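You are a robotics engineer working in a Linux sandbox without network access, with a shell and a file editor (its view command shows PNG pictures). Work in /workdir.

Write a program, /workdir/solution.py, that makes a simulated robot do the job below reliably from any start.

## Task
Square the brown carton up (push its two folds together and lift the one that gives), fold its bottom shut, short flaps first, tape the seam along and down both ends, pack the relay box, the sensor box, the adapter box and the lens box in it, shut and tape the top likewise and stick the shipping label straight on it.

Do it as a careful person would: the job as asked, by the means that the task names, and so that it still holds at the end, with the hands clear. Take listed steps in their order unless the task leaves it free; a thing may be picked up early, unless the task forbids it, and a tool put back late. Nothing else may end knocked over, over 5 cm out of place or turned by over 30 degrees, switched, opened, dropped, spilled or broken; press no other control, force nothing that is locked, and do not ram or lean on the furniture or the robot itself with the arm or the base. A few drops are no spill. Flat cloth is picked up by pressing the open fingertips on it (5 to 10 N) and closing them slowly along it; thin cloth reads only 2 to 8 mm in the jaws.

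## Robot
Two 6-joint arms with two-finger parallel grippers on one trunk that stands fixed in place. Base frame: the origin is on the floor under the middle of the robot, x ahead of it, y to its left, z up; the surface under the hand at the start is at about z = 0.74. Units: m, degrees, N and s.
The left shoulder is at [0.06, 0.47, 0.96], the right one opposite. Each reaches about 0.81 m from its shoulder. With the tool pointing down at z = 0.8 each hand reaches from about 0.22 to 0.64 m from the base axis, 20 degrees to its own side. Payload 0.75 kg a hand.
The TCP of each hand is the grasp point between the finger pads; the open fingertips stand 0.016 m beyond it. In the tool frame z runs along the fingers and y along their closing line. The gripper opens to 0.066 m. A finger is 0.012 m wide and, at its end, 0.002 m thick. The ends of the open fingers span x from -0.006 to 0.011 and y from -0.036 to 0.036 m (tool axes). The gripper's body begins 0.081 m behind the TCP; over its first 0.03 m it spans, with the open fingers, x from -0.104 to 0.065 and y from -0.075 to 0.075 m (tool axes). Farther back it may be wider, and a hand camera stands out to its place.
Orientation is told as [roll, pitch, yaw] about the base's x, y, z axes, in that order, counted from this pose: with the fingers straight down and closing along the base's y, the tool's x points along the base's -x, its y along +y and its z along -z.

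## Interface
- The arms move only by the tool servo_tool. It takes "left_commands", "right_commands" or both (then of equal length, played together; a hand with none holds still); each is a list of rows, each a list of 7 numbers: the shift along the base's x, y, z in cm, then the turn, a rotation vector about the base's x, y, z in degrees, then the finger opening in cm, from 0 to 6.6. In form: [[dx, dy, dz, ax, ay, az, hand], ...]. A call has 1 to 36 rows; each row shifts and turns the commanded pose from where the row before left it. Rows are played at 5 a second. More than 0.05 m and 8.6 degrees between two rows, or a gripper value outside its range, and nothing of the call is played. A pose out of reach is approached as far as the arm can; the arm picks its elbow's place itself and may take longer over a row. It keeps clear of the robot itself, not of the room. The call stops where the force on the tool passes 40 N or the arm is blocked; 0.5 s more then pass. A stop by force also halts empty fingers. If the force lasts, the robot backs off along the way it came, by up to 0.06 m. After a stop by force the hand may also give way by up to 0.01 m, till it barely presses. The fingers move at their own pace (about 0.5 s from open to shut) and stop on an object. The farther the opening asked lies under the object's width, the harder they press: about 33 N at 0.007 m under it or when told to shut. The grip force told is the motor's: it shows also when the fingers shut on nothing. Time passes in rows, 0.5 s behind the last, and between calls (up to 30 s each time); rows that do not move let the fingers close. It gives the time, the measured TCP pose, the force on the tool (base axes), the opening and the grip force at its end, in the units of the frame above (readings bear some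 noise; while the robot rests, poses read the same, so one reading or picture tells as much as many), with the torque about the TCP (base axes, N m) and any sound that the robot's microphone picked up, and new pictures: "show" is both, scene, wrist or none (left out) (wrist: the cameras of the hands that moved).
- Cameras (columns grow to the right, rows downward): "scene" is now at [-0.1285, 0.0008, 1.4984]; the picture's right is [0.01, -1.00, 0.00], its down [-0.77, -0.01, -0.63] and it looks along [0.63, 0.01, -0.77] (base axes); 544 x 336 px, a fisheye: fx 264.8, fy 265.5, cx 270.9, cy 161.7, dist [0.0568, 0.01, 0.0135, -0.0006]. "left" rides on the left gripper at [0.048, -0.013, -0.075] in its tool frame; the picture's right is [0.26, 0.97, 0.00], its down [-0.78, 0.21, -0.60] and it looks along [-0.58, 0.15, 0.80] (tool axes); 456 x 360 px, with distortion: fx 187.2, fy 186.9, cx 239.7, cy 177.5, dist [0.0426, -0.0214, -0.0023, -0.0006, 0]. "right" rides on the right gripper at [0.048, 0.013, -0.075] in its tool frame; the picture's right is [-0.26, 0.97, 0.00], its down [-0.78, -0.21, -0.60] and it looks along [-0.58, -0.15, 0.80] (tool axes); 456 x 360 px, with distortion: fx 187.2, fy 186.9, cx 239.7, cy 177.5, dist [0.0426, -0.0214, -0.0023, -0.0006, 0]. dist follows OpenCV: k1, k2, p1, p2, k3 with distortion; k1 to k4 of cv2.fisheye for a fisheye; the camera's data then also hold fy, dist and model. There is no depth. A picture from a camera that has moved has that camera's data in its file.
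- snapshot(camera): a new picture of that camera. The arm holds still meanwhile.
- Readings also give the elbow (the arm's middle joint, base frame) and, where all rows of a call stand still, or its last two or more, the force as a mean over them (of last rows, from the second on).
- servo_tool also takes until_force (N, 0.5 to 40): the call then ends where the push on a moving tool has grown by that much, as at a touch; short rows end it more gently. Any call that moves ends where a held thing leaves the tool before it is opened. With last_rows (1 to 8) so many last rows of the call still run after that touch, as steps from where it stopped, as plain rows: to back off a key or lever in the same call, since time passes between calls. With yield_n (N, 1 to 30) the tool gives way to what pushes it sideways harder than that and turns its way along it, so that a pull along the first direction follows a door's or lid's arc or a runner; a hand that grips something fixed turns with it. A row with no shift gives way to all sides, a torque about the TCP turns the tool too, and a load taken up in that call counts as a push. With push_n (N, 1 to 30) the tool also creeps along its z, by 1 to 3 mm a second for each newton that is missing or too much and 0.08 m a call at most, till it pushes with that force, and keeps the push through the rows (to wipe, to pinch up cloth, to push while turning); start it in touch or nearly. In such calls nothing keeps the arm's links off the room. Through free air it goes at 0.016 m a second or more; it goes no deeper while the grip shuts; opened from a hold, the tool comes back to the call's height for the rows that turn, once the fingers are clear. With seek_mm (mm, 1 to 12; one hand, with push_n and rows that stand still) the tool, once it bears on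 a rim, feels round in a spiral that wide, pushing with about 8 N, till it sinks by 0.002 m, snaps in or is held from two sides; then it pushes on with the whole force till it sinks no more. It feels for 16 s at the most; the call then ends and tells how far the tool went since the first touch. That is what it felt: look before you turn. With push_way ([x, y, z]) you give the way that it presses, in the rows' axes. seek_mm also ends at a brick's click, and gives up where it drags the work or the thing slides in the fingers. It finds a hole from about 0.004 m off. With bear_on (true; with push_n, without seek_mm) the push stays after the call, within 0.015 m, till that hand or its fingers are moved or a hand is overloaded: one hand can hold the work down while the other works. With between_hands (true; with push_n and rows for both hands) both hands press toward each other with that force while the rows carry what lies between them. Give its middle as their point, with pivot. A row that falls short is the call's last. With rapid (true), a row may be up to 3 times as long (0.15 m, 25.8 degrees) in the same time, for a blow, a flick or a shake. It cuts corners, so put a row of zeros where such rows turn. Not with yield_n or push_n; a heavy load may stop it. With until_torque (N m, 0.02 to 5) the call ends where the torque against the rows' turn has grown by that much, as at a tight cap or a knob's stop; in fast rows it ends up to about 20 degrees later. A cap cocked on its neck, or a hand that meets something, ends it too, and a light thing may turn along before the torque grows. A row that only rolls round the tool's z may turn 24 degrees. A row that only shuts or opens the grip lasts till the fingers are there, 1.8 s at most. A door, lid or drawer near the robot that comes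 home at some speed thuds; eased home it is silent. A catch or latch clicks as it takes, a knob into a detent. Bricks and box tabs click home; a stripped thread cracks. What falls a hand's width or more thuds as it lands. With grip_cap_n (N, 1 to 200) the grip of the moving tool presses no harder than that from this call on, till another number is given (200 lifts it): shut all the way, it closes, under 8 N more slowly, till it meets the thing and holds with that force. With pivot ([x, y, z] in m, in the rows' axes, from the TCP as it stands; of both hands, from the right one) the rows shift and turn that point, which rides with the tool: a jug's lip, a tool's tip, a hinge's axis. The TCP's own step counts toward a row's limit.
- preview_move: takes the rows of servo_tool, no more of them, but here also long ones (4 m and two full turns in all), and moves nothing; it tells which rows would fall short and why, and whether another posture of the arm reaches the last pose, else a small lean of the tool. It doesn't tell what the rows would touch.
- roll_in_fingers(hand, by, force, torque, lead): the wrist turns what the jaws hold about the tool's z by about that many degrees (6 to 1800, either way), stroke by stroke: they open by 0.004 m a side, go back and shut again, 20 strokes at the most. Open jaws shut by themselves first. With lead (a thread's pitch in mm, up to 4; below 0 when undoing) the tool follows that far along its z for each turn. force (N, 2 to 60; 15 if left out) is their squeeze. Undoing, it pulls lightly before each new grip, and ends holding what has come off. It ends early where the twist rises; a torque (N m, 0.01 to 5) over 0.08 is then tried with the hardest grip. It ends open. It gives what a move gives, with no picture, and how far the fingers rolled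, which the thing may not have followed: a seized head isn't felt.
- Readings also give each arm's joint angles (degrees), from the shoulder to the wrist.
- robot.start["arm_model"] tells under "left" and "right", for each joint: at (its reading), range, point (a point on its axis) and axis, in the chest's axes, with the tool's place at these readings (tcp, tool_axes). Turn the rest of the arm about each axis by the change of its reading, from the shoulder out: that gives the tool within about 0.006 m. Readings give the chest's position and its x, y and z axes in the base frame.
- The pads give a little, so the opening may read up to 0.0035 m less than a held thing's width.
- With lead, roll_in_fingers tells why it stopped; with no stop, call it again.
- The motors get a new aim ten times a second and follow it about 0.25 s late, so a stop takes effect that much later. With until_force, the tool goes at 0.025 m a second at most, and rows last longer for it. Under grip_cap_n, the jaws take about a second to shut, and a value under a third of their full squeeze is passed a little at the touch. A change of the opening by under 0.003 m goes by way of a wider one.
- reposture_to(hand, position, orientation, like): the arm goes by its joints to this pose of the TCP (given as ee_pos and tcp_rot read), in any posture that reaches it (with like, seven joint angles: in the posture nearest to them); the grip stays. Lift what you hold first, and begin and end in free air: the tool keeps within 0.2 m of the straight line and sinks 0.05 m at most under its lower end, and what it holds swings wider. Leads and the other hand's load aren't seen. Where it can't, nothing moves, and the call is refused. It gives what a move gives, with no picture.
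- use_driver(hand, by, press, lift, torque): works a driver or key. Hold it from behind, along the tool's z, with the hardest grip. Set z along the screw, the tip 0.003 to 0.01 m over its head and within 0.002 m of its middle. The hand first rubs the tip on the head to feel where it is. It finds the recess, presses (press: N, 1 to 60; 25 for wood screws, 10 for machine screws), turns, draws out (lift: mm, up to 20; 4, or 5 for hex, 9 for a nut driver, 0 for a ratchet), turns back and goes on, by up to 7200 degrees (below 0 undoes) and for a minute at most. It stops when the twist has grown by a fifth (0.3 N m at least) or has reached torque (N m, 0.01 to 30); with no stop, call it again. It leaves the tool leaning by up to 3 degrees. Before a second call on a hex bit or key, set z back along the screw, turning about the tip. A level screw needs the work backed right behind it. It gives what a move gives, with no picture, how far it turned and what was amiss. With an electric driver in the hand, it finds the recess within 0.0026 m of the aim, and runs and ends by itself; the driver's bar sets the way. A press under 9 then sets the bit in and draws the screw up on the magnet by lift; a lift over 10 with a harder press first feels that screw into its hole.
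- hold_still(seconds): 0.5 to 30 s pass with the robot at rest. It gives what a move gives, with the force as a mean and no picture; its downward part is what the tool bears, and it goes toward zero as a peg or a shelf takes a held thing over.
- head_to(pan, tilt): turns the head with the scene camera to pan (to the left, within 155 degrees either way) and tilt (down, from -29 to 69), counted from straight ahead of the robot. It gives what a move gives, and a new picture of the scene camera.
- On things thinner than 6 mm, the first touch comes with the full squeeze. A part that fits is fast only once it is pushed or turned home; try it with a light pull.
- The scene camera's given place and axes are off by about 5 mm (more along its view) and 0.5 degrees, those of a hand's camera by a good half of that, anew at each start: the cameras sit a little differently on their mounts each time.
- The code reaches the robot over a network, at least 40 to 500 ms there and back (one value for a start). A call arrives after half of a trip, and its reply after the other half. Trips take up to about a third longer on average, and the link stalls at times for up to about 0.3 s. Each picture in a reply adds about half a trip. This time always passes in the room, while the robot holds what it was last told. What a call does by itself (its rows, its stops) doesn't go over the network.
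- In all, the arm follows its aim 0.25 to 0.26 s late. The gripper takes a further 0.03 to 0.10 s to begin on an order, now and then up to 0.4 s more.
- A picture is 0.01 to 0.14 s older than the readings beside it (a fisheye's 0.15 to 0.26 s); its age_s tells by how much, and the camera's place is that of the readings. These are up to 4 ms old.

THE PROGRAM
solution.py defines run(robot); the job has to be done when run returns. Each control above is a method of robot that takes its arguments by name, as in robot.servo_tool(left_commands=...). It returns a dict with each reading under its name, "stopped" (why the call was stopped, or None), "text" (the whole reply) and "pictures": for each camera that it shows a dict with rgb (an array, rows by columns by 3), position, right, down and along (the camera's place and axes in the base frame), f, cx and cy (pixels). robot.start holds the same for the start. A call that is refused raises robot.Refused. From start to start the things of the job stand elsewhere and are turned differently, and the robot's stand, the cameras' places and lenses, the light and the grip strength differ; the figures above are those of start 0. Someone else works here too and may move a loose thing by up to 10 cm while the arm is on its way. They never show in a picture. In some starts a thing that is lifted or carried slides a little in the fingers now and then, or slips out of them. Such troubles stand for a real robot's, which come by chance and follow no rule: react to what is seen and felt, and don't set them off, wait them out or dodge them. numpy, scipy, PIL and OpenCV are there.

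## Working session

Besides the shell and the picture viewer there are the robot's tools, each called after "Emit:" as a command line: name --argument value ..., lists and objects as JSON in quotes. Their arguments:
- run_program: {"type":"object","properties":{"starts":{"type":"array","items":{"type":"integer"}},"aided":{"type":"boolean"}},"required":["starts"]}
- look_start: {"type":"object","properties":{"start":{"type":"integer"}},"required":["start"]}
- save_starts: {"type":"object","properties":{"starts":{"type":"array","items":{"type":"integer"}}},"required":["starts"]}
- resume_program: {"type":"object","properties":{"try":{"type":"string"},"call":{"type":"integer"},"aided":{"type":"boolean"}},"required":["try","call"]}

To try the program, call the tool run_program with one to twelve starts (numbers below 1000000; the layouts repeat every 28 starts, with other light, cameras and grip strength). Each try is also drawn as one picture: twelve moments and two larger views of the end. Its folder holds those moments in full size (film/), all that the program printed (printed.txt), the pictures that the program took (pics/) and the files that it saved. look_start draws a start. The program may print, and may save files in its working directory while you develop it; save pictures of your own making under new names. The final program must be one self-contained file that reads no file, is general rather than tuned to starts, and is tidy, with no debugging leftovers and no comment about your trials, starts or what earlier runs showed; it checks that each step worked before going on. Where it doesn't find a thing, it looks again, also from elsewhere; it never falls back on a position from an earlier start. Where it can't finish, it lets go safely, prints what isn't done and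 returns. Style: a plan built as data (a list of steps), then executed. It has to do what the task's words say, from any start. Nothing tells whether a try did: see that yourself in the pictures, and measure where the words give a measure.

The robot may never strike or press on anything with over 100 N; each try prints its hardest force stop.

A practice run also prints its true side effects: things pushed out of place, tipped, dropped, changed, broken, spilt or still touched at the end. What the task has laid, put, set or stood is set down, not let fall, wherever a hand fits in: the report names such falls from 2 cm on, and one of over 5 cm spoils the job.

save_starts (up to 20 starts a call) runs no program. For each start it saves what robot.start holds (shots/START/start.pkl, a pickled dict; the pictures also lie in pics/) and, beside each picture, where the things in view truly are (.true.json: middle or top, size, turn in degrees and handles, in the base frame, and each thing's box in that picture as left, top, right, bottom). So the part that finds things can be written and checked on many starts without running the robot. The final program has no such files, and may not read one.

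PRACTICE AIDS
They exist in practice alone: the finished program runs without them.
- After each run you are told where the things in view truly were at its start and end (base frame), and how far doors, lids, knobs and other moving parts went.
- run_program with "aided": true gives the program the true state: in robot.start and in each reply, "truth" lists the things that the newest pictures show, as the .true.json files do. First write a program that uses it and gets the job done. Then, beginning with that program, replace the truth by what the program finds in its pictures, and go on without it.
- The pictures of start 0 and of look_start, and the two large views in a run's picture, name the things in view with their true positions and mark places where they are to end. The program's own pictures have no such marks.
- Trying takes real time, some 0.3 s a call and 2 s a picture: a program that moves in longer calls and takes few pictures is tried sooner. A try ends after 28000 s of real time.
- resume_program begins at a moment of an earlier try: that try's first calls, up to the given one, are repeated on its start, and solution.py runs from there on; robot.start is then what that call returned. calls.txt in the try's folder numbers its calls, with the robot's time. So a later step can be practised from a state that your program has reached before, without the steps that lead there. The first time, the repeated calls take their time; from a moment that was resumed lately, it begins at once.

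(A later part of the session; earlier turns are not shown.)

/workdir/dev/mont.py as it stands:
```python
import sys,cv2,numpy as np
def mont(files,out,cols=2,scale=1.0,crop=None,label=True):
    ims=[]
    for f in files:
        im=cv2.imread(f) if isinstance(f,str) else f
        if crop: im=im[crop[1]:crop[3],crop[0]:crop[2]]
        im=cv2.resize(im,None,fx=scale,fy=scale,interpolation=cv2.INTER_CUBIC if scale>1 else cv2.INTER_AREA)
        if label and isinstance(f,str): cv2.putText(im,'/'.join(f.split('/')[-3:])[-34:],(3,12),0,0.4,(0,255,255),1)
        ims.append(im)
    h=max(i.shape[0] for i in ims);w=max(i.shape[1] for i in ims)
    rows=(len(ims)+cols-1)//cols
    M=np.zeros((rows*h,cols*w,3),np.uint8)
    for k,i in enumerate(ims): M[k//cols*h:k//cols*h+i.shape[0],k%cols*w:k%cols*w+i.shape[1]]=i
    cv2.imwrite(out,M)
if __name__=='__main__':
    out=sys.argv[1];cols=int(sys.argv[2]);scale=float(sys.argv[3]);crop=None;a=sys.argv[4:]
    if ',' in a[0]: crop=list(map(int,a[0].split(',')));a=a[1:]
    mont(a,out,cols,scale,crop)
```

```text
truly, parts that move: brown carton back wall turns from 90 (shut) to 0 (open) degrees: 178 at the start, 45 to 178 on the way, 87.8 at the end; brown carton back bottom flap turns from 90 (shut) to 0 (open) degrees: 0 at the start, -0.3 to 90.3 on the way, 90 at the end; brown carton left bottom flap turns from 90 (shut) to 0 (open) degrees: 0 at the start, 0 to 137.4 on the way, 89.7 at the end; brown carton back top flap turns from 90 (shut) to 0 (open) degrees: 0 at the start, -57 to 90.3 on the way, 90.3 at the end; brown carton left wall turns from 90 (shut) to 0 (open) degrees: 2 at the start, 2 to 135 on the way, 92.2 at the end; brown carton front bottom flap turns from 90 (shut) to 0 (open) degrees: 0 at the start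, 0 to 90.3 on the way, 90 at the end; brown carton front top flap turns from 90 (shut) to 0 (open) degrees: 0 at the start, -61.5 to 90.3 on the way, 90.2 at the end; brown carton left top flap turns from 90 (shut) to 0 (open) degrees: 0 at the start, 0 to 118.1 on the way, 90 at the end
Step 1: calibrate the arms and cameras.
Step 2: find the things.
Step 3: make room for the carton.
Step 4: square the carton up.
Step 5: stand it bottom up.
Step 6: fold the short bottom flaps.
Step 7: fold the long bottom flaps.
Step 8: tape the bottom seam from one end.
Step 9: turn the carton a quarter round.
Step 10: turn it another quarter.
Step 11: tape the bottom seam from the other end.
Step 12: turn the carton upright.
Step 13: spread the long top flaps.
Step 14: pack the relay box.
Step 15: pack the sensor box.
Step 16: draw the lens box near.
Step 17: pack the adapter box.
Step 18: pack the lens box.
Step 19: set the carton straight.
Step 20: fold the short top flaps.
Step 21: fold the long top flaps.
Step 22: tape the top seam from one end.
Step 23: turn the carton a quarter round.
Step 24: turn it another quarter.
Step 25: tape the top seam from the other end.
Step 26: make room for the label.
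Step 27: take the label.
Step 28: stick the label on.
Step 29: look at the label.
Step 30: clear the hands.
The carton is packed, taped and labelled.

start 119: the program ran to its end; ended at 1047 s after 439 calls; force stops 0; side effects: none; picture: runs/074_start119/film.png
truly, at the start (base frame, m): brown carton middle [0.384, -0.013, 0.742], turned -69.0 degrees; relay box middle [0.468, 0.204, 0.755], turned 10.0 degrees; brown carton inside top [0.343, -0.029, 0.818], turned -69.0 degrees; sensor box middle [0.326, 0.213, 0.756], turned -11.0 degrees; adapter box middle [0.622, 0.082, 0.757], turned -74.0 degrees; lens box middle [0.599, 0.23, 0.762], turned -23.0 degrees; shipping label middle [0.626, -0.057, 0.815], turned -93.0 degrees; brown carton back bottom flap middle [0.355, -0.184, 0.751], turned to 0.0 degrees (shut 90.0, open 0.0); brown carton back wall middle [0.438, -0.153, 0.751], turned to 178.0 degrees (shut 90.0, open 0.0); brown carton front bottom flap middle [0.301, -0.044, 0.742], turned to 0.0 degrees (shut 90.0, open 0.0); brown carton left bottom flap middle [0.294, -0.015, 0.748], turned to 0.0 degrees (shut 90.0, open 0.0); brown carton left wall middle [0.374, 0.015, 0.748], turned to 2.0 degrees (shut 90.0, open 0.0); brown carton back top flap middle [0.521, -0.121, 0.751], turned to 0.0 degrees (shut 90.0, open 0.0); brown carton front top flap middle [0.467, 0.019, 0.742], turned to 0.0 degrees (shut 90.0, open 0.0); brown carton left top flap middle [0.453, 0.046, 0.748], turned to 0.0 degrees (shut 90.0, open 0.0); red tape gun middle [0.53, -0.293, 0.769], turned 13.0 degrees
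truly, at the end (base frame, m): brown carton middle [0.416, 0.108, 0.792], turned -71.0 degrees; shipping label middle [0.322, 0.054, 0.845], turned 17.0 degrees; brown carton right top flap middle [0.366, 0.022, 0.839], turned to 90.0 degrees (shut 90.0, open 0.0); brown carton right wall middle [0.376, -0.015, 0.792], turned to 92.1 degrees (shut 90.0, open 0.0); brown carton back top flap middle [0.305, 0.077, 0.843], turned to 90.3 degrees (shut 90.0, open 0.0); brown carton front top flap middle [0.38, 0.096, 0.843], turned to 90.3 degrees (shut 90.0, open 0.0); brown carton back wall middle [0.269, 0.065, 0.792], turned to 87.9 degrees (shut 90.0, open 0.0); brown carton left top flap middle [0.319, 0.151, 0.839], turned to 90.0 degrees (shut 90.0, open 0.0); brown carton left wall middle [0.308, 0.188, 0.792], turned to 92.1 degrees (shut 90.0, open 0.0); label feeder middle [0.652, -0.058, 0.777], turned -93.0 degrees; red tape gun middle [0.53, -0.3, 0.769], turned 10.0 degrees
truly, parts that move: brown carton back bottom flap turns from 90 (shut) to 0 (open) degrees: 0 at the start, -0.3 to 90.3 on the way, 90 at the end; brown carton back wall turns from 90 (shut) to 0 (open) degrees: 178 at the start, 45 to 178 on the way, 87.9 at the end; brown carton front bottom flap turns from 90 (shut) to 0 (open) degrees: 0 at the start, 0 to 90.3 on the way, 90 at the end; brown carton left bottom flap turns from 90 (shut) to 0 (open) degrees: 0 at the start, 0 to 134.1 on the way, 89.7 at the end; brown carton left wall turns from 90 (shut) to 0 (open) degrees: 2 at the start, 2 to 135 on the way, 92.1 at the end; brown carton back top flap turns from 90 (shut) to 0 (open) degrees: 0 at the start, -61.5 to 90.3 on the way, 90.3 at the end; brown carton front top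 flap turns from 90 (shut) to 0 (open) degrees: 0 at the start, -63 to 90.3 on the way, 90.3 at the end; brown carton left top flap turns from 90 (shut) to 0 (open) degrees: 0 at the start, 0 to 121.6 on the way, 90 at the end
Step 1: calibrate the arms and cameras.
Step 2: find the things.
Step 3: make room for the carton.
Step 4: square the carton up.
Step 5: stand it bottom up.
Step 6: fold the short bottom flaps.
Step 7: fold the long bottom flaps.
Step 8: tape the bottom seam from one end.
Step 9: turn the carton a quarter round.
Step 10: turn it another quarter.
Step 11: tape the bottom seam from the other end.
Step 12: turn the carton upright.
Step 13: spread the long top flaps.
Step 14: pack the relay box.
Step 15: pack the sensor box.
Step 16: draw the lens box near.
Step 17: pack the adapter box.
Step 18: pack the lens box.
Step 19: set the carton straight.
Step 20: fold the short top flaps.
Step 21: fold the long top flaps.
Step 22: tape the top seam from one end.
Step 23: turn the carton a quarter round.
Step 24: turn it another quarter.
Step 25: tape the top seam from the other end.
Step 26: make room for the label.
Step 27: take the label.
Step 28: stick the label on.
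Step 29: look at the label.
Step 30: clear the hands.
The carton is packed, taped and labelled.

start 120: the program ran to its end; ended at 987 s after 426 calls; force stops 0; side effects: none; picture: runs/074_start120/film.png
truly, at the start (base frame, m): relay box middle [0.481, 0.235, 0.755], turned 7.0 degrees; brown carton inside top [0.375, 0.046, 0.818], turned -113.0 degrees; sensor box middle [0.313, 0.198, 0.756], turned 7.0 degrees; adapter box middle [0.632, 0.083, 0.757], turned -107.0 degrees; lens box middle [0.654, 0.177, 0.762], turned -7.0 degrees; shipping label middle [0.61, -0.066, 0.815], turned -85.0 degrees; brown carton back wall middle [0.357, -0.11, 0.751], turned to 178.0 degrees (shut 90.0, open 0.0); brown carton back bottom flap middle [0.275, -0.075, 0.751], turned to 0.0 degrees (shut 90.0, open 0.0); brown carton back top flap middle [0.438, -0.144, 0.751], turned to 0.0 degrees (shut 90.0, open 0.0); brown carton front bottom flap middle [0.334, 0.063, 0.742], turned to 0.0 degrees (shut 90.0, open 0.0); brown carton left wall middle [0.427, 0.056, 0.748], turned to 2.0 degrees (shut 90.0, open 0.0); brown carton left bottom flap middle [0.349, 0.089, 0.748], turned to 0.0 degrees (shut 90.0, open 0.0); brown carton front top flap middle [0.497, -0.007, 0.742], turned to 0.0 degrees (shut 90.0, open 0.0); brown carton left top flap middle [0.505, 0.023, 0.748], turned to 0.0 degrees (shut 90.0, open 0.0); red tape gun middle [0.453, -0.309, 0.769], turned 7.0 degrees; label feeder middle [0.636, -0.064, 0.777], turned -85.0 degrees
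truly, at the end (base frame, m): brown carton middle [0.399, 0.11, 0.792], turned -71.0 degrees; shipping label middle [0.309, 0.059, 0.845], turned 19.0 degrees; brown carton right top flap middle [0.35, 0.023, 0.839], turned to 90.0 degrees (shut 90.0, open 0.0); brown carton right wall middle [0.361, -0.014, 0.792], turned to 92.2 degrees (shut 90.0, open 0.0); brown carton back top flap middle [0.288, 0.078, 0.843], turned to 90.3 degrees (shut 90.0, open 0.0); brown carton front top flap middle [0.363, 0.097, 0.843], turned to 90.2 degrees (shut 90.0, open 0.0); brown carton back wall middle [0.252, 0.065, 0.792], turned to 87.8 degrees (shut 90.0, open 0.0); brown carton left top flap middle [0.302, 0.152, 0.839], turned to 90.0 degrees (shut 90.0, open 0.0); brown carton left wall middle [0.291, 0.189, 0.792], turned to 92.2 degrees (shut 90.0, open 0.0); red tape gun middle [0.453, -0.308, 0.769], turned 6.0 degrees; label feeder middle [0.635, -0.064, 0.777], turned -84.0 degrees
truly, parts that move: brown carton back wall turns from 90 (shut) to 0 (open) degrees: 178 at the start, 45 to 178 on the way, 87.8 at the end; brown carton back bottom flap turns from 90 (shut) to 0 (open) degrees: 0 at the start, 0 to 90.3 on the way, 90 at the end; brown carton back top flap turns from 90 (shut) to 0 (open) degrees: 0 at the start, -60.3 to 90.3 on the way, 90.3 at the end; brown carton front bottom flap turns from 90 (shut) to 0 (open) degrees: 0 at the start, 0 to 90.3 on the way, 90 at the end; brown carton left wall turns from 90 (shut) to 0 (open) degrees: 2 at the start, 2 to 135 on the way, 92.2 at the end; brown carton left bottom flap turns from 90 (shut) to 0 (open) degrees: 0 at the start, 0 to 138.1 on the way, 89.7 at the end; brown carton front top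 flap turns from 90 (shut) to 0 (open) degrees: 0 at the start, -64.2 to 90.3 on the way, 90.2 at the end; brown carton left top flap turns from 90 (shut) to 0 (open) degrees: 0 at the start, 0 to 118.4 on the way, 90 at the end
Step 1: calibrate the arms and cameras.
Step 2: find the things.
Step 3: make room for the carton.
Step 4: square the carton up.
Step 5: stand it bottom up.
Step 6: fold the short bottom flaps.
Step 7: fold the long bottom flaps.
Step 8: tape the bottom seam from one end.
Step 9: turn the carton a quarter round.
Step 10: turn it another quarter.
Step 11: tape the bottom seam from the other end.
Step 12: turn the carton upright.
Step 13: spread the long top flaps.
Step 14: pack the relay box.
Step 15: pack the sensor box.
Step 16: draw the lens box near.
Step 17: pack the adapter box.
Step 18: pack the lens box.
Step 19: set the carton straight.
Step 20: fold the short top flaps.
Step 21: fold the long top flaps.
Step 22: tape the top seam from one end.
Step 23: turn the carton a quarter round.
Step 24: turn it another quarter.
Step 25: tape the top seam from the other end.
Step 26: make room for the label.
Step 27: take the label.
Step 28: stick the label on.
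Step 29: look at the label.
Step 30: clear the hands.
The carton is packed, taped and labelled.

start 121: the program ran to its end; ended at 942 s after 421 calls; force stops 0; side effects: none; picture: runs/074_start121/film.png
truly, at the start (base frame, m): brown carton middle [0.377, 0.022, 0.742], turned -77.0 degrees; relay box middle [0.49, 0.222, 0.755], turned 8.0 degrees; brown carton inside top [0.333, 0.011, 0.818], turned -77.0 degrees; sensor box middle [0.309, 0.203, 0.756], turned 8.0 degrees; adapter box middle [0.557, 0.122, 0.757], turned -63.0 degrees; lens box middle [0.652, 0.203, 0.762], turned 20.0 degrees; shipping label middle [0.619, -0.11, 0.815], turned -69.0 degrees; brown carton back bottom flap middle [0.325, -0.145, 0.751], turned to 0.0 degrees (shut 90.0, open 0.0); brown carton back wall middle [0.412, -0.124, 0.751], turned to 178.0 degrees (shut 90.0, open 0.0); brown carton front bottom flap middle [0.29, 0.001, 0.742], turned to 0.0 degrees (shut 90.0, open 0.0); brown carton left bottom flap middle [0.287, 0.031, 0.748], turned to 0.0 degrees (shut 90.0, open 0.0); brown carton back top flap middle [0.498, -0.103, 0.751], turned to 0.0 degrees (shut 90.0, open 0.0); brown carton left wall middle [0.37, 0.051, 0.748], turned to 2.0 degrees (shut 90.0, open 0.0); brown carton front top flap middle [0.463, 0.043, 0.742], turned to 0.0 degrees (shut 90.0, open 0.0); brown carton left top flap middle [0.452, 0.071, 0.748], turned to 0.0 degrees (shut 90.0, open 0.0); red tape gun middle [0.501, -0.289, 0.769], turned 4.0 degrees
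truly, at the end (base frame, m): brown carton middle [0.409, 0.109, 0.792], turned -74.0 degrees; shipping label middle [0.313, 0.059, 0.845], turned 15.0 degrees; brown carton right top flap middle [0.355, 0.023, 0.839], turned to 90.0 degrees (shut 90.0, open 0.0); brown carton right wall middle [0.365, -0.014, 0.792], turned to 91.1 degrees (shut 90.0, open 0.0); brown carton back top flap middle [0.297, 0.079, 0.843], turned to 90.3 degrees (shut 90.0, open 0.0); brown carton front top flap middle [0.372, 0.098, 0.843], turned to 90.2 degrees (shut 90.0, open 0.0); brown carton back wall middle [0.261, 0.068, 0.792], turned to 88.9 degrees (shut 90.0, open 0.0); brown carton left top flap middle [0.314, 0.154, 0.839], turned to 90.0 degrees (shut 90.0, open 0.0); brown carton left wall middle [0.304, 0.191, 0.792], turned to 91.1 degrees (shut 90.0, open 0.0); red tape gun middle [0.5, -0.292, 0.769], turned 4.0 degrees; label feeder middle [0.643, -0.101, 0.777], turned -69.0 degrees
truly, parts that move: brown carton back bottom flap turns from 90 (shut) to 0 (open) degrees: 0 at the start, 0 to 90.3 on the way, 90 at the end; brown carton back wall turns from 90 (shut) to 0 (open) degrees: 178 at the start, 45 to 178 on the way, 88.9 at the end; brown carton front bottom flap turns from 90 (shut) to 0 (open) degrees: 0 at the start, 0 to 90.3 on the way, 90 at the end; brown carton left bottom flap turns from 90 (shut) to 0 (open) degrees: 0 at the start, 0 to 136.4 on the way, 89.7 at the end; brown carton back top flap turns from 90 (shut) to 0 (open) degrees: 0 at the start, -59.2 to 90.3 on the way, 90.3 at the end; brown carton left wall turns from 90 (shut) to 0 (open) degrees: 2 at the start, 2 to 135 on the way, 91.1 at the end; brown carton front top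 flap turns from 90 (shut) to 0 (open) degrees: 0 at the start, -63.5 to 90.3 on the way, 90.2 at the end; brown carton left top flap turns from 90 (shut) to 0 (open) degrees: 0 at the start, 0 to 119.7 on the way, 90 at the end
Step 1: calibrate the arms and cameras.
Step 2: find the things.
Step 3: make room for the carton.
Step 4: square the carton up.
Step 5: stand it bottom up.
Step 6: fold the short bottom flaps.
Step 7: fold the long bottom flaps.
Step 8: tape the bottom seam from one end.
Step 9: turn the carton a quarter round.
Step 10: turn it another quarter.
Step 11: tape the bottom seam from the other end.
Step 12: turn the carton upright.
Step 13: spread the long top flaps.
Step 14: pack the relay box.
Step 15: pack the sensor box.
Step 16: draw the lens box near.
Step 17: pack the adapter box.
Step 18: pack the lens box.
Step 19: set the carton straight.
Step 20: fold the short top flaps.
Step 21: fold the long top flaps.
Step 22: tape the top seam from one end.
Step 23: turn the carton a quarter round.
Step 24: turn it another quarter.
Step 25: tape the top seam from the other end.
Step 26: make room for the label.
Step 27: take the label.
Step 28: stick the label on.
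Step 29: look at the label.
Step 30: clear the hands.
The carton is packed, taped and labelled.

start 122: the program ran to its end; ended at 1012 s after 398 calls; force stops 0; side effects: none; picture: runs/074_start122/film.png
truly, at the start (base frame, m): brown carton middle [0.419, 0.025, 0.742], turned -72.0 degrees; relay box middle [0.467, 0.225, 0.755], turned -9.0 degrees; brown carton inside top [0.376, 0.011, 0.818], turned -72.0 degrees; sensor box middle [0.345, 0.191, 0.756], turned 5.0 degrees; adapter box middle [0.606, 0.071, 0.757], turned -64.0 degrees; lens box middle [0.592, 0.173, 0.762], turned 24.0 degrees; shipping label middle [0.675, -0.143, 0.815], turned -89.0 degrees; brown carton back bottom flap middle [0.379, -0.145, 0.751], turned to 0.0 degrees (shut 90.0, open 0.0); brown carton back wall middle [0.464, -0.118, 0.751], turned to 178.0 degrees (shut 90.0, open 0.0); brown carton front bottom flap middle [0.334, -0.002, 0.742], turned to 0.0 degrees (shut 90.0, open 0.0); brown carton left top flap middle [0.49, 0.079, 0.748], turned to 0.0 degrees (shut 90.0, open 0.0); brown carton left bottom flap middle [0.328, 0.028, 0.748], turned to 0.0 degrees (shut 90.0, open 0.0); brown carton left wall middle [0.409, 0.054, 0.748], turned to 2.0 degrees (shut 90.0, open 0.0); red tape gun middle [0.444, -0.292, 0.769], turned 1.0 degrees; brown carton front top flap middle [0.503, 0.052, 0.742], turned to 0.0 degrees (shut 90.0, open 0.0); brown carton back top flap middle [0.548, -0.091, 0.751], turned to 0.0 degrees (shut 90.0, open 0.0)
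truly, at the end (base frame, m): brown carton middle [0.283, -0.049, 0.792], turned 109.0 degrees; relay box middle [0.332, -0.069, 0.762], turned 110.0 degrees; brown carton inside top [0.355, -0.023, 0.748], turned 109.0 degrees; sensor box middle [0.401, -0.053, 0.763], turned 110.0 degrees; adapter box middle [0.371, 0.039, 0.764], turned 110.0 degrees; lens box middle [0.31, 0.017, 0.77], turned -70.0 degrees; shipping label middle [0.675, -0.143, 0.815], turned -89.0 degrees; red tape gun middle [0.44, -0.292, 0.769], turned 0.0 degrees; brown carton left top flap middle [0.38, -0.09, 0.839], turned to 90.0 degrees (shut 90.0, open 0.0); brown carton left wall middle [0.392, -0.126, 0.792], turned to 91.8 degrees (shut 90.0, open 0.0); brown carton front top flap middle [0.319, -0.036, 0.843], turned to 90.3 degrees (shut 90.0, open 0.0); brown carton left bottom flap middle [0.38, -0.09, 0.745], turned to 89.7 degrees (shut 90.0, open 0.0); brown carton back top flap middle [0.393, -0.015, 0.843], turned to 90.3 degrees (shut 90.0, open 0.0); power adapter middle [0.59, -0.428, 0.756], turned -93.0 degrees; power adapter middle [0.586, -0.5, 0.756], turned -94.0 degrees; brown carton back wall middle [0.429, -0.002, 0.792], turned to 88.2 degrees (shut 90.0, open 0.0)
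truly, parts that move: brown carton back bottom flap turns from 90 (shut) to 0 (open) degrees: 0 at the start, 0 to 90.3 on the way, 90 at the end; brown carton back wall turns from 90 (shut) to 0 (open) degrees: 178 at the start, 45 to 178 on the way, 88.2 at the end; brown carton front bottom flap turns from 90 (shut) to 0 (open) degrees: 0 at the start, 0 to 90.3 on the way, 90 at the end; brown carton left top flap turns from 90 (shut) to 0 (open) degrees: 0 at the start, 0 to 120.5 on the way, 90 at the end; brown carton left bottom flap turns from 90 (shut) to 0 (open) degrees: 0 at the start, 0 to 131.8 on the way, 89.7 at the end; brown carton left wall turns from 90 (shut) to 0 (open) degrees: 2 at the start, 2 to 135 on the way, 91.8 at the end; brown carton front top flap turns from 90 (shut) to 0 (open) degrees: 0 at the start, -65.1 to 90.3 on the way, 90.3 at the end; brown carton back top flap turns from 90 (shut) to 0 (open) degrees: 0 at the start, -63.5 to 90.3 on the way, 90.3 at the end
Step 1: calibrate the arms and cameras.
Step 2: find the things.
Step 3: make room for the carton.
Step 4: square the carton up.
Step 5: stand it bottom up.
Step 6: fold the short bottom flaps.
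Step 7: fold the long bottom flaps.
Step 8: tape the bottom seam from one end.
Step 9: turn the carton a quarter round.
Step 10: turn it another quarter.
Step 11: tape the bottom seam from the other end.
Trouble: the tape is not cut.
Step 12: turn the carton upright.
Step 13: spread the long top flaps.
Step 14: pack the relay box.
Step 15: pack the sensor box.
Step 16: draw the lens box near.
Step 17: pack the adapter box.
Step 18: pack the lens box.
Step 19: set the carton straight.
Step 20: fold the short top flaps.
Step 21: fold the long top flaps.
Step 22: tape the top seam from one end.
Trouble: the tape has skipped a piece.
Trouble: the tape has skipped a piece.
Trouble: the tape has skipped a piece.
Not done: tape the top seam from one end; turn the carton a quarter round; turn it another quarter; tape the top seam from the other end; make room for the label; take the label; stick the label on; look at the label; clear the hands.
```

```bash
cd /workdir; cp solution.py dev/solution074.py; cat src/g_tape.py; ls runs/074_start122 runs/074_start122/film; ls runs/074_start122/pics | grep png | tr '\n' ' '
```

```text
# ---------------------------------------------------------------- the tape gun

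GUN_WEIGHT = 2.8
GUN_BALLS = np.array([[-0.005, 0.005, 0, 0.028], [-0.045, 0.02, 0, 0.035], [-0.1055, 0.06, 0, 0.056],
                      [-0.27, 0.033, 0, 0.025]])


def on_handle(pitch, x=-0.181, z=-0.016):
    """The pose of the right hand on the gun's handle."""
    return pose([x, 0.032, z], rot(Y, -pitch) @ rot(Z, 180) @ DOWN)


HANGING = on_handle(100, -0.275, -0.008)


def on_its_nose(place, angle, pitch=None, **grip):
    """The same where the gun has been raised by an angle about its nose, pivoting between the fingertips."""
    raised = turned(place, at(place, [0.012, 0, -0.029]), place[:3, 1], angle)
    return raised @ on_handle(5 + angle if pitch is None else pitch, **grip)


def hold_gun(job, grip, weight=GUN_WEIGHT):
    """Notes the pose of the hand on the gun."""
    job.gun_grip, job.gun_lie, gun = grip, None, inv(grip)
    balls = np.c_[at(gun, GUN_BALLS[:, :3]), GUN_BALLS[:, 3]]
    job.right.carry(job.gun, balls, weight, at(gun, [-0.11, 0.04, 0]), gun[:3, 3])


def has_gun(job):
    return job.right.holds is job.gun and 0.017 < job.right.gap < 0.028


def grip_pitch(job):
    return np.degrees(np.arctan2(job.gun_grip[0, 2], job.gun_grip[0, 0]))


def check_gun(job):
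    """Looks how the gun sits in the fingers. If that is not seen, it is taken to hang by its handle's end."""
    expect(has_gun(job), "the tape gun is not in the fingers")
    view, spread = job.look("right"), [0.01, 0.0015, 0.006, 1.5, 4, 1.5, 0, 0]
    usual = pose([-0.181, 0.033, -0.012], on_handle(51)[:3, :3])
    fits = [Fit([view], gun_shape(), job.right.now @ inv(grip), spread, 30, None, grip[:3, 3])
            for grip in (usual, job.gun_grip)]
    best = max(fits, key=lambda fit: fit.count)
    held(job, best)  #D
    hold_gun(job, inv(best.T) @ job.right.now if best.quality > 0.4 else HANGING)
    expect(best.quality > 0.4, "the tape gun does not sit in the fingers as it should")


def gun_rests(job, T, lie):
    """Notes where and how the gun rests. Standing on its edge, it is free to rock on its roll."""
    gun, job.gun_lie = job.gun, lie
    gun.T, gun.shape = T, gun_shape(lie)
    gun.spread, gun.behind = (on_table(), "light") if lie[2, 2] ** 2 > 0.5 else ([0.02, 0.02, 0, 0, 8, 10, 0, 0], None)


def find_gun(job):
    """Looks where the gun is, and how it lies if it has left the hand without being laid down."""
    if job.gun_lie is None:
        centres = job.gun_place, level(*job.right.now[:2, 3] + [0, 0.08], 90, job.gun_place[2, 3])
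        job.park("right")
        view, fits = job.look("scene"), []
        for T, lie in itertools.product(centres, (FLAT, ON_BACK, NOSE_DOWN, NOSE_UP)):
            gun_rests(job, T, lie)
            fits.append((locate(view, job.gun.shape, T, 0.2, 180, job.gun.spread), lie))
        note("  lies", [(show(f.T), round(float(f.quality), 2), f.count) for f, _ in fits], truth("red tape gun", "centre"))  #D
        fit, lie = max(fits, key=lambda entry: entry[0].count * entry[0].quality)
        gun_rests(job, fit.T, lie)
    try:
        return job.find(job.gun)
    except Trouble:
        job.gun_lie = FLAT if job.gun_place is None else None
        raise


def within_roll(arm, T):
    """The gun's pose, turned about its handle as far as it takes for the wrist to come round to it."""
    places = [turned(T, at(T, on_handle(0)[:3, 3]), Z, angle) for angle in range(0, -16, -3)]
    return next((U for U in places if max(arm.posture(on_its_nose(U, angle))[1] for angle in (0, 47)) < 0.001), T)


def raise_gun(job, x=-0.181, roll=0):
    """Grips the handle lightly and raises the gun on its nose, till the handle's end bears on the gripper."""
    def hand(T, share, up=0.0):
        return shifted(on_its_nose(T, 45 * share, 5 + 50 * share, x=x) @ pose(R=rot(Z, roll)), up * Z)

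    def hover(T):
        job.travel("right", hand(T if roll else within_roll(arm, T), 0, 0.055), grip=0.045)

    arm = job.right
    place = job.approach(job.gun, hover)
    place = place if roll else within_roll(arm, place)
    job.go(leg(right=hand(place, 0, 0.05)), leg(0.02, right=hand(place, 0)), leg(rows=4, right_grip=0.019))
    note("  light gap", job.right.gap, job.readings["right_gripper_force"])  #D
    expect(0.02 < arm.gap < 0.028, "the tape gun's handle was missed")
    squeeze = job.readings["right_gripper_force"]
    if squeeze > 14:
        job.go(leg(rows=4, right_grip=arm.gap - (arm.gap - 0.019) * 11 / squeeze))
        note("  eased", job.right.gap, job.readings["right_gripper_force"])  #D
    job.gun_place = place if job.gun_place is None else job.gun_place
    grip = HANGING if roll else on_handle(52)
    hold_gun(job, grip, GUN_WEIGHT / 2)
    job.go(*[leg(0.02, right=hand(place, share)) for share in np.linspace(0, 1, 8)[1:]], leg(rows=3, right_grip=0))
    hold_gun(job, grip)
    job.lift(0.1, "right")


def tip_gun_over(job):
    """Takes a gun that stands on its edge by the handle, from above, and lays it over on its proper side."""
    arm, lie = job.right, job.gun_lie
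    place = level(0.42, job.gun_place[1, 3] + 0.1, 10, job.gun_place[2, 3])
    tipped = turned(place, at(place, [0, -0.027, -0.029]), place[:3, 0], 62)

    def grasp(T):
        grasps = [pose(at(lie, [-0.195, 0.042, -0.004]), rot(Z, turn) @ DOWN) for turn in (0, 180)]
        return min(grasps, key=lambda G: max(abs(arm.posture(U @ G)[0][-1]) for U in (T, tipped)))

    def hover(T):
        job.travel("right", within_reach(arm, shifted(T @ grasp(T), 0.11 * Z)), grip=OPEN)

    T = job.approach(job.gun, hover, "scene", "right")
    start, end = T @ grasp(T), tipped @ grasp(T)
    job.go(leg(right=shifted(start, 0.06 * Z)), leg(0.015, right=start), leg(rows=5, right_grip=0))
    note("  tip grip", arm.gap)  #D
    expect(0.024 < arm.gap < 0.05, "the tape gun's handle was missed")
    hold_gun(job, inv(T @ lie) @ start)
    job.lift(0.08, "right")
    job.travel("right", shifted(end, 0.08 * Z))
    with contextlib.suppress(Stopped):
        job.go(leg(right=shifted(end, 0.02 * Z)), leg(0.006, right=end))
    arm.carry()
    job.go(leg(rows=4, right_grip=OPEN), leg(0.02, right=end @ pose(-0.07 * Z)), leg(right=shifted(end, 0.16 * Z)))


def flip_gun(job):
    """Lifts a gun that lies on its back by its handle's end, and lays it down the other way."""
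    raise_gun(job, HANGING[0, 3], 180)
    lay_gun_down(job)


def take_gun(job):
    """Takes the gun up; one that has fallen on its back or on its edge is first turned over."""
    job.right.carry()
    find_gun(job)
    if job.gun_lie is not FLAT:
        (flip_gun if job.gun_lie is ON_BACK else tip_gun_over)(job)
        find_gun(job)
    expect(job.gun_lie is FLAT, "the tape gun does not lie on its proper side")
    raise_gun(job)
    check_gun(job)


def lay_gun_down(job):
    """Sets the gun's nose down where it came from and lowers the handle, which pivots between the fingertips."""
    def raised(turn, up=0.0):
        x, _, z = job.gun_grip[:3, 3]
        angle = turn * min(1, 62 / steepest)
        return shifted(on_its_nose(job.gun_place, angle, 5 + turn, x=x - 0.004, z=z), up * Z)

    steepest = 47
    job.travel("right", raised(steepest, 0.1))
    with contextlib.suppress(Trouble):
        check_gun(job)
    expect(has_gun(job), "the tape gun is not in the fingers")
    steepest = max(grip_pitch(job) - 4, 10)
    job.go(leg(right=raised(steepest, 0.06)), leg(right=raised(steepest, 0.02)), leg(0.006, right=raised(steepest)))
    job.right.weight /= 2
    job.go(*[leg(right=raised(turn)) for turn in np.linspace(steepest, 0, 8)[1:]])
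    job.right.carry()
    gun_rests(job, job.gun_place, FLAT)
    job.go(leg(rows=3, right_grip=0.045), leg(right=raised(0, 0.1)))


def put_gun_back(job):
    def in_place():
        job.right.carry()
        if job.gun_lie is FLAT:
            job.park("right")
        middle = pose([-0.14, 0.05, 0])
        return near(find_gun(job) @ middle, job.gun_place @ middle, 0.03, 18) and job.gun_lie is FLAT

    if not has_gun(job):
        if in_place():
            return
        take_gun(job)
    lay_gun_down(job)
    expect(in_place(), "the tape gun does not lie in its place")


def ready_gun(job):
    """Has the gun sit well in the right hand, by a new grip if need be."""
    def sits_well():
        return grip_pitch(job) > 43 and -0.2 < job.gun_grip[0, 3] and job.gun_grip[2, 3] < -0.002

    for _ in range(3):
        if not has_gun(job):
            take_gun(job)
        if sits_well():
            return
        note("REGRIP")  #D
        lay_gun_down(job)
    raise Trouble("the tape gun does not sit in the fingers as it should")


def gun_over(y, z, lean):
    """The gun with its roller at a point over the seam, its handle leaning back to the right."""
    return pose([0, y, z], rot(X, lean) @ np.column_stack([-Z, -Y, -X]))


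def lay_strip(job):
    """Lays tape up the carton's right end and along the seam, and cuts it beyond the left end."""
    carton, wall = job.carton, -HALF_LENGTH - 0.012
    ready_gun(job)

    def roller(y, z, lean, inward=0.0, down=0.0, brace=None, **more):
        top = carton.top
        if brace is not None:
            more.update(left_push=-brace * Z - 0.3 * inward * top[:3, 1])
        return leg(right=top @ gun_over(y, z, lean) @ job.gun_grip, right_push=inward * top[:3, 1] - down * Z, **more)

    def hover(_):
        if job.left.holds is None:
            job.travel("left", over_seam(carton, 0.078, 0.06), grip=OPEN)
        job.travel("right", carton.top @ gun_over(-0.19, 0.02, 40) @ job.gun_grip)

    job.approach(carton, hover)
    if job.left.holds is None:
        steady(job, 0.078)
    job.go(roller(-0.17, -0.02, 52), roller(-0.145, -0.036, 60))
    check_gun(job)
    job.go(roller(-0.135, -0.038, 60, brace=14), roller(wall, -0.038, 60, step=0.007))
    probe(job, "wall")  #D
    stuck = job.heard("rip")
    low = -0.038 - np.clip(at(inv(carton.top) @ job.right.now, job.right.contact)[2] + 0.045, 0, 0.006)
    for z, force in ((low, 7), (low, 9), (low + 0.004, 10), (-0.029, 11), (-0.024, 12)):
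        job.go(roller(wall, z, 60, force, brace=14, rows=3))
        probe(job, "press")  #D
        stuck = stuck or job.heard("rip")
        if stuck:
            break
    expect(stuck, "the tape does not take on the carton's end")
    job.go(roller(wall, z, 60, force + 1, rows=2), roller(wall, -0.002, 63, force + 1, step=0.005),
           roller(wall, 0.021, 57, force - 2, step=0.005), roller(-0.115, 0.029, 50, rows=2),
           roller(-0.108, 0.028, 3, brace=10, rows=3))
    unbroken = not job.heard("snap")
    check_gun(job)
    job.go(roller(-0.102, 0.014, 0, rows=3), roller(-0.102, 0.013, 0, down=5.5, rows=3),
           roller(-0.03, 0.013, 0, down=5.5, step=0.012), roller(0, 0.013, 2, down=5.5, step=0.012))
    probe(job, "middle")  #D
    expect(job.heard("rip"), "no tape runs off along the seam")
    unbroken = unbroken and not job.heard("snap")
    job.left.carry()
    job.go(leg(left=shifted(job.left.goal, 0.03 * Z + 0.02 * Y)))
    job.travel("left", pose([0.29, 0.26, carton.top[2, 3] + 0.05], axes([0.1, -0.55, -0.83], y=X)))
    for force in (5, 7, 9):
        job.go(roller(0.085, 0.013, 14, down=force, step=0.015), roller(0.106, 0.013, 16, down=force, step=0.007),
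               roller(0.107, 0.013, 16, down=force, rows=2), roller(0.118, 0.013, 20, step=0.006),
               roller(0.145, 0.013, 20, step=0.01))
        job.go(roller(0.15, -0.016, 18, step=0.006))
        if not job.heard("snap"):
            job.go(roller(0.149, -0.03, 14, step=0.004))
        if job.heard("snap"):
            break
        note("NOT CUT")  #D
        job.go(roller(0.15, 0.025, 16), roller(0.08, 0.022, 14))
    expect(job.heard("snap"), "the tape is not cut")
    job.go(roller(0.165, 0, 18), roller(0.16, 0.05, 25), roller(-0.16, 0.06, 20))
    expect(unbroken, "the tape has skipped a piece")


def check_tape(job):
    """Looks at the seam and at the right end, where the tape is of a stronger brown than the card beside it."""
    def taped(view, points):
        on, beside = ([np.mean([sample(view.saturation, view.project(at(top, points + x * X))) for x in xs], 0)
                       for xs in ((-0.01, 0, 0.01), (-0.05, -0.042, 0.042, 0.05))])
        note("  tape", (100 * (on - np.median(beside))).round().astype(int).tolist(), round(float(np.median(beside)), 2))  #D
        return np.all(on > np.median(beside) + 0.06)

    job.find(job.carton)
    top = job.carton.top
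    expect(taped(job.look("scene"), np.linspace(-0.095 * Y, 0.095 * Y, 15)), "the tape leaves a part of the seam bare")
    end = -HALF_LENGTH * Y
    eye, target = at(top, end + [[-0.02, -0.15, 0.09], [0.03, 0, -0.04]])
    job.travel("right", eye_pose("right", eye, target, 0), grip=OPEN)
    expect(taped(job.look("right"), end - np.linspace(0.01 * Z, 0.042 * Z, 5)), "the tape does not run down the end")


def tape_seam(job):
    lay_strip(job)
    expect(attempt(job, put_gun_back), "the tape gun cannot be put back")
    check_tape(job)


def spin(job, quarter, place):
    """Turns the carton a quarter round to the left, with the fingertips at two opposite corners.

    The first quarter takes the seam from across the robot to along it, the second one takes it on to across.
    """
    carton = job.carton
    half = (HALF_WIDTH, HALF_LENGTH) if quarter == 1 else (HALF_LENGTH, HALF_WIDTH)
    goal = job.place(*place, carton.top[2, 3])

    def start():
        yaw = wrap(yaw_of(carton.T) - 90 * (quarter - 1) - 60, 180) + 60
        return level(*carton.T[:2, 3], yaw, carton.top[2, 3])

    def hands(share, gap, z=-0.03):
        T = between(start(), goal, share)
        s = np.clip((yaw_of(T) - 12) / 90, 0, 1)
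        leans = {"left": rot(X, 25 * s - 35) @ rot(Y, 8 + 17 * s), "right": rot(X, 30 * s - 32) @ rot(Y, 12 + 18 * s)}
        return {hand: T @ pose(R=rot(Z, 90 - 90 * side)) @ pose([half[0] + gap, half[1] - 0.028, z], leans[hand])
                @ pose([0.0085, 0, 0], axes(-Z, x=X)) for hand, side in SIDE.items()}

    def hover(_):
        for hand in HANDS:
            job.travel(hand, hands(0, 0.02, 0.05)[hand], grip=0)

    job.find(carton)
    job.approach(carton, hover)
    steps = int(max(20, yaw_of(goal) - yaw_of(start())) / 5)
    job.go(leg(**hands(0, 0.02)), leg(0.008, **hands(0, 0.003)))
    job.insist(*[leg(**hands(share, 0)) for share in np.linspace(0, 1, steps + 1)[1:]])
    job.go(leg(0.01, **hands(1, 0.02)), leg(**hands(1, 0.02, 0.05)))
    carton.T = job.place(*place[:2], place[2] - 3 - 90 * (quarter - 1))
    job.park(*HANDS)
    job.find(carton)
    expect(near(start(), goal, 0.03, 12), "the carton did not turn")


runs/074_start122:
calls.txt
film
film.png
pics
printed.txt
solution.py

runs/074_start122/film:
00_0s.png
01_111s.png
02_290s.png
03_443s.png
04_600s.png
05_650s.png
06_701s.png
07_739s.png
08_779s.png
09_852s.png
10_915s.png
11_1012s.png
000_left.png 000_right.png 000_scene.png 001_scene.png 005_scene.png 006_scene.png 009_left.png 013_left.png 016_left.png 019_left.png 021_left.png 024_left.png 027_left.png 031_right.png 033_right.png 036_right.png 038_right.png 041_right.png 045_right.png 048_right.png 050_scene.png 051_scene.png 052_scene.png 053_scene.png 054_scene.png 055_scene.png 056_scene.png 057_scene.png 058_scene.png 062_scene.png 064_scene.png 067_scene.png 069_scene.png 072_scene.png 074_scene.png 077_scene.png 080_scene.png 097_scene.png 100_scene.png 106_scene.png 109_scene.png 116_scene.png 129_scene.png 130_scene.png 132_scene.png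 136_right.png 139_scene.png 141_right.png 145_right.png 156_right.png 161_scene.png 162_scene.png 163_scene.png 165_right.png 166_scene.png 169_scene.png 175_scene.png 176_scene.png 179_scene.png 185_scene.png 186_scene.png 188_scene.png 192_right.png 195_scene.png 198_right.png 202_right.png 223_scene.png 226_right.png 230_right.png 240_right.png 245_scene.png 246_scene.png 247_scene.png 249_right.png 252_scene.png 258_scene.png 261_scene.png 266_scene.png 267_scene.png 270_scene.png 271_left.png 274_scene.png 276_scene.png 280_left.png 281_scene.png 284_scene.png 285_left.png 288_scene.png 290_scene.png 294_left.png 295_scene.png 298_scene.png 299_left.png 301_scene.png 302_left.png 303_scene.png 306_scene.png 307_left.png 309_scene.png 310_left.png 313_scene.png 314_left.png 317_scene.png 319_scene.png 323_left.png 324_scene.png 327_scene.png 328_left.png 331_scene.png 333_scene.png 337_left.png 338_scene.png 341_scene.png 347_scene.png 358_scene.png 359_scene.png 361_scene.png 365_right.png 367_scene.png 369_right.png 373_right.png 384_scene.png 387_right.png 391_right.png 402_scene.png 405_right.png 409_right.png 419_right.png 
```

View /workdir/runs/074_start122/film.png

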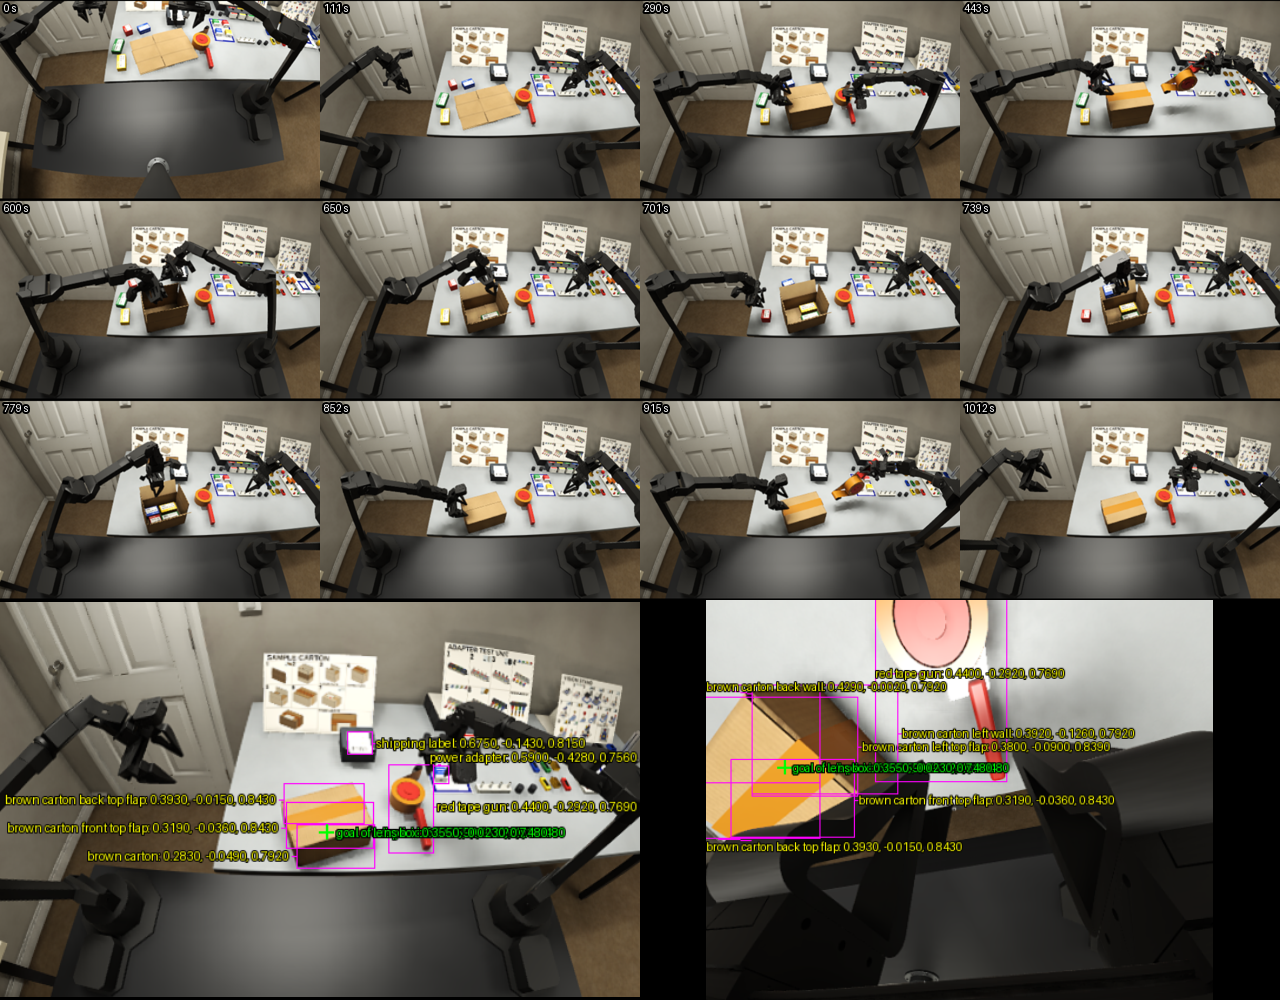

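```bash
cd /workdir; sed -n '190,235p;364,425p' runs/074_start122/calls.txt | cut -c1-230; python3 dev/mont.py view/a.png 4 1 runs/074_start122/pics/{365,369,373,387,391,405,409,419}_right.png runs/074_start122/pics/{384,402}_scene.png runs/074_start122/pics/{198,202}_right.png
```

```text
190 485.5 s servo_tool
191 488.6 s servo_tool
192 490.6 s servo_tool
193 492.3 s servo_tool
194 494.2 s servo_tool
195 496.1 s servo_tool
196 498.6 s servo_tool
197 501.8 s servo_tool
198 502.2 s snapshot
199 505.1 s servo_tool
200 507.1 s servo_tool
201 507.5 s snapshot
202 509.9 s servo_tool
203 511.4 s servo_tool
204 518.1 s servo_tool
205 518.5 s snapshot
206 522.8 s servo_tool
207 524.1 s servo_tool
208 526.5 s servo_tool
209 530.2 s servo_tool
210 532.1 s servo_tool
211 533.8 s servo_tool
212 537.5 s servo_tool
213 543.6 s servo_tool
214 544.0 s snapshot
215 547.2 s servo_tool
216 549.5 s servo_tool
217 552.0 s servo_tool
218 557.0 s servo_tool
219 557.4 s snapshot
220 559.6 s snapshot
221 562.6 s snapshot
222 565.5 s servo_tool
223 565.9 s snapshot
224 568.2 s servo_tool
225 571.9 s servo_tool
226 572.2 s snapshot
227 576.1 s servo_tool
228 584.5 s servo_tool
229 589.4 s servo_tool
230 591.2 s servo_tool
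231 594.0 s servo_tool
232 594.4 s snapshot
233 598.0 s servo_tool
234 599.9 s servo_tool
235 600.3 s snapshot
364 930.2 s servo_tool
365 930.6 s snapshot
366 935.0 s servo_tool
367 936.5 s servo_tool
368 938.7 s servo_tool
369 942.5 s servo_tool
370 944.3 s servo_tool
371 946.0 s servo_tool
372 949.8 s servo_tool
373 951.8 s servo_tool
374 954.1 s servo_tool
375 956.0 s servo_tool
376 956.4 s snapshot
377 959.4 s servo_tool
378 961.2 s servo_tool
379 961.6 s snapshot
380 963.9 s servo_tool
381 965.4 s servo_tool
382 972.3 s servo_tool
383 972.6 s snapshot
384 977.0 s servo_tool
385 978.3 s servo_tool
386 980.4 s servo_tool
387 984.2 s servo_tool
388 986.1 s servo_tool
389 987.8 s servo_tool
390 991.7 s servo_tool
391 993.6 s servo_tool
392 999.5 s servo_tool
393 999.9 s snapshot
394 1003.1 s servo_tool
395 1005.4 s servo_tool
396 1007.9 s servo_tool
397 1009.8 s servo_tool
398 1011.7 s servo_tool
```

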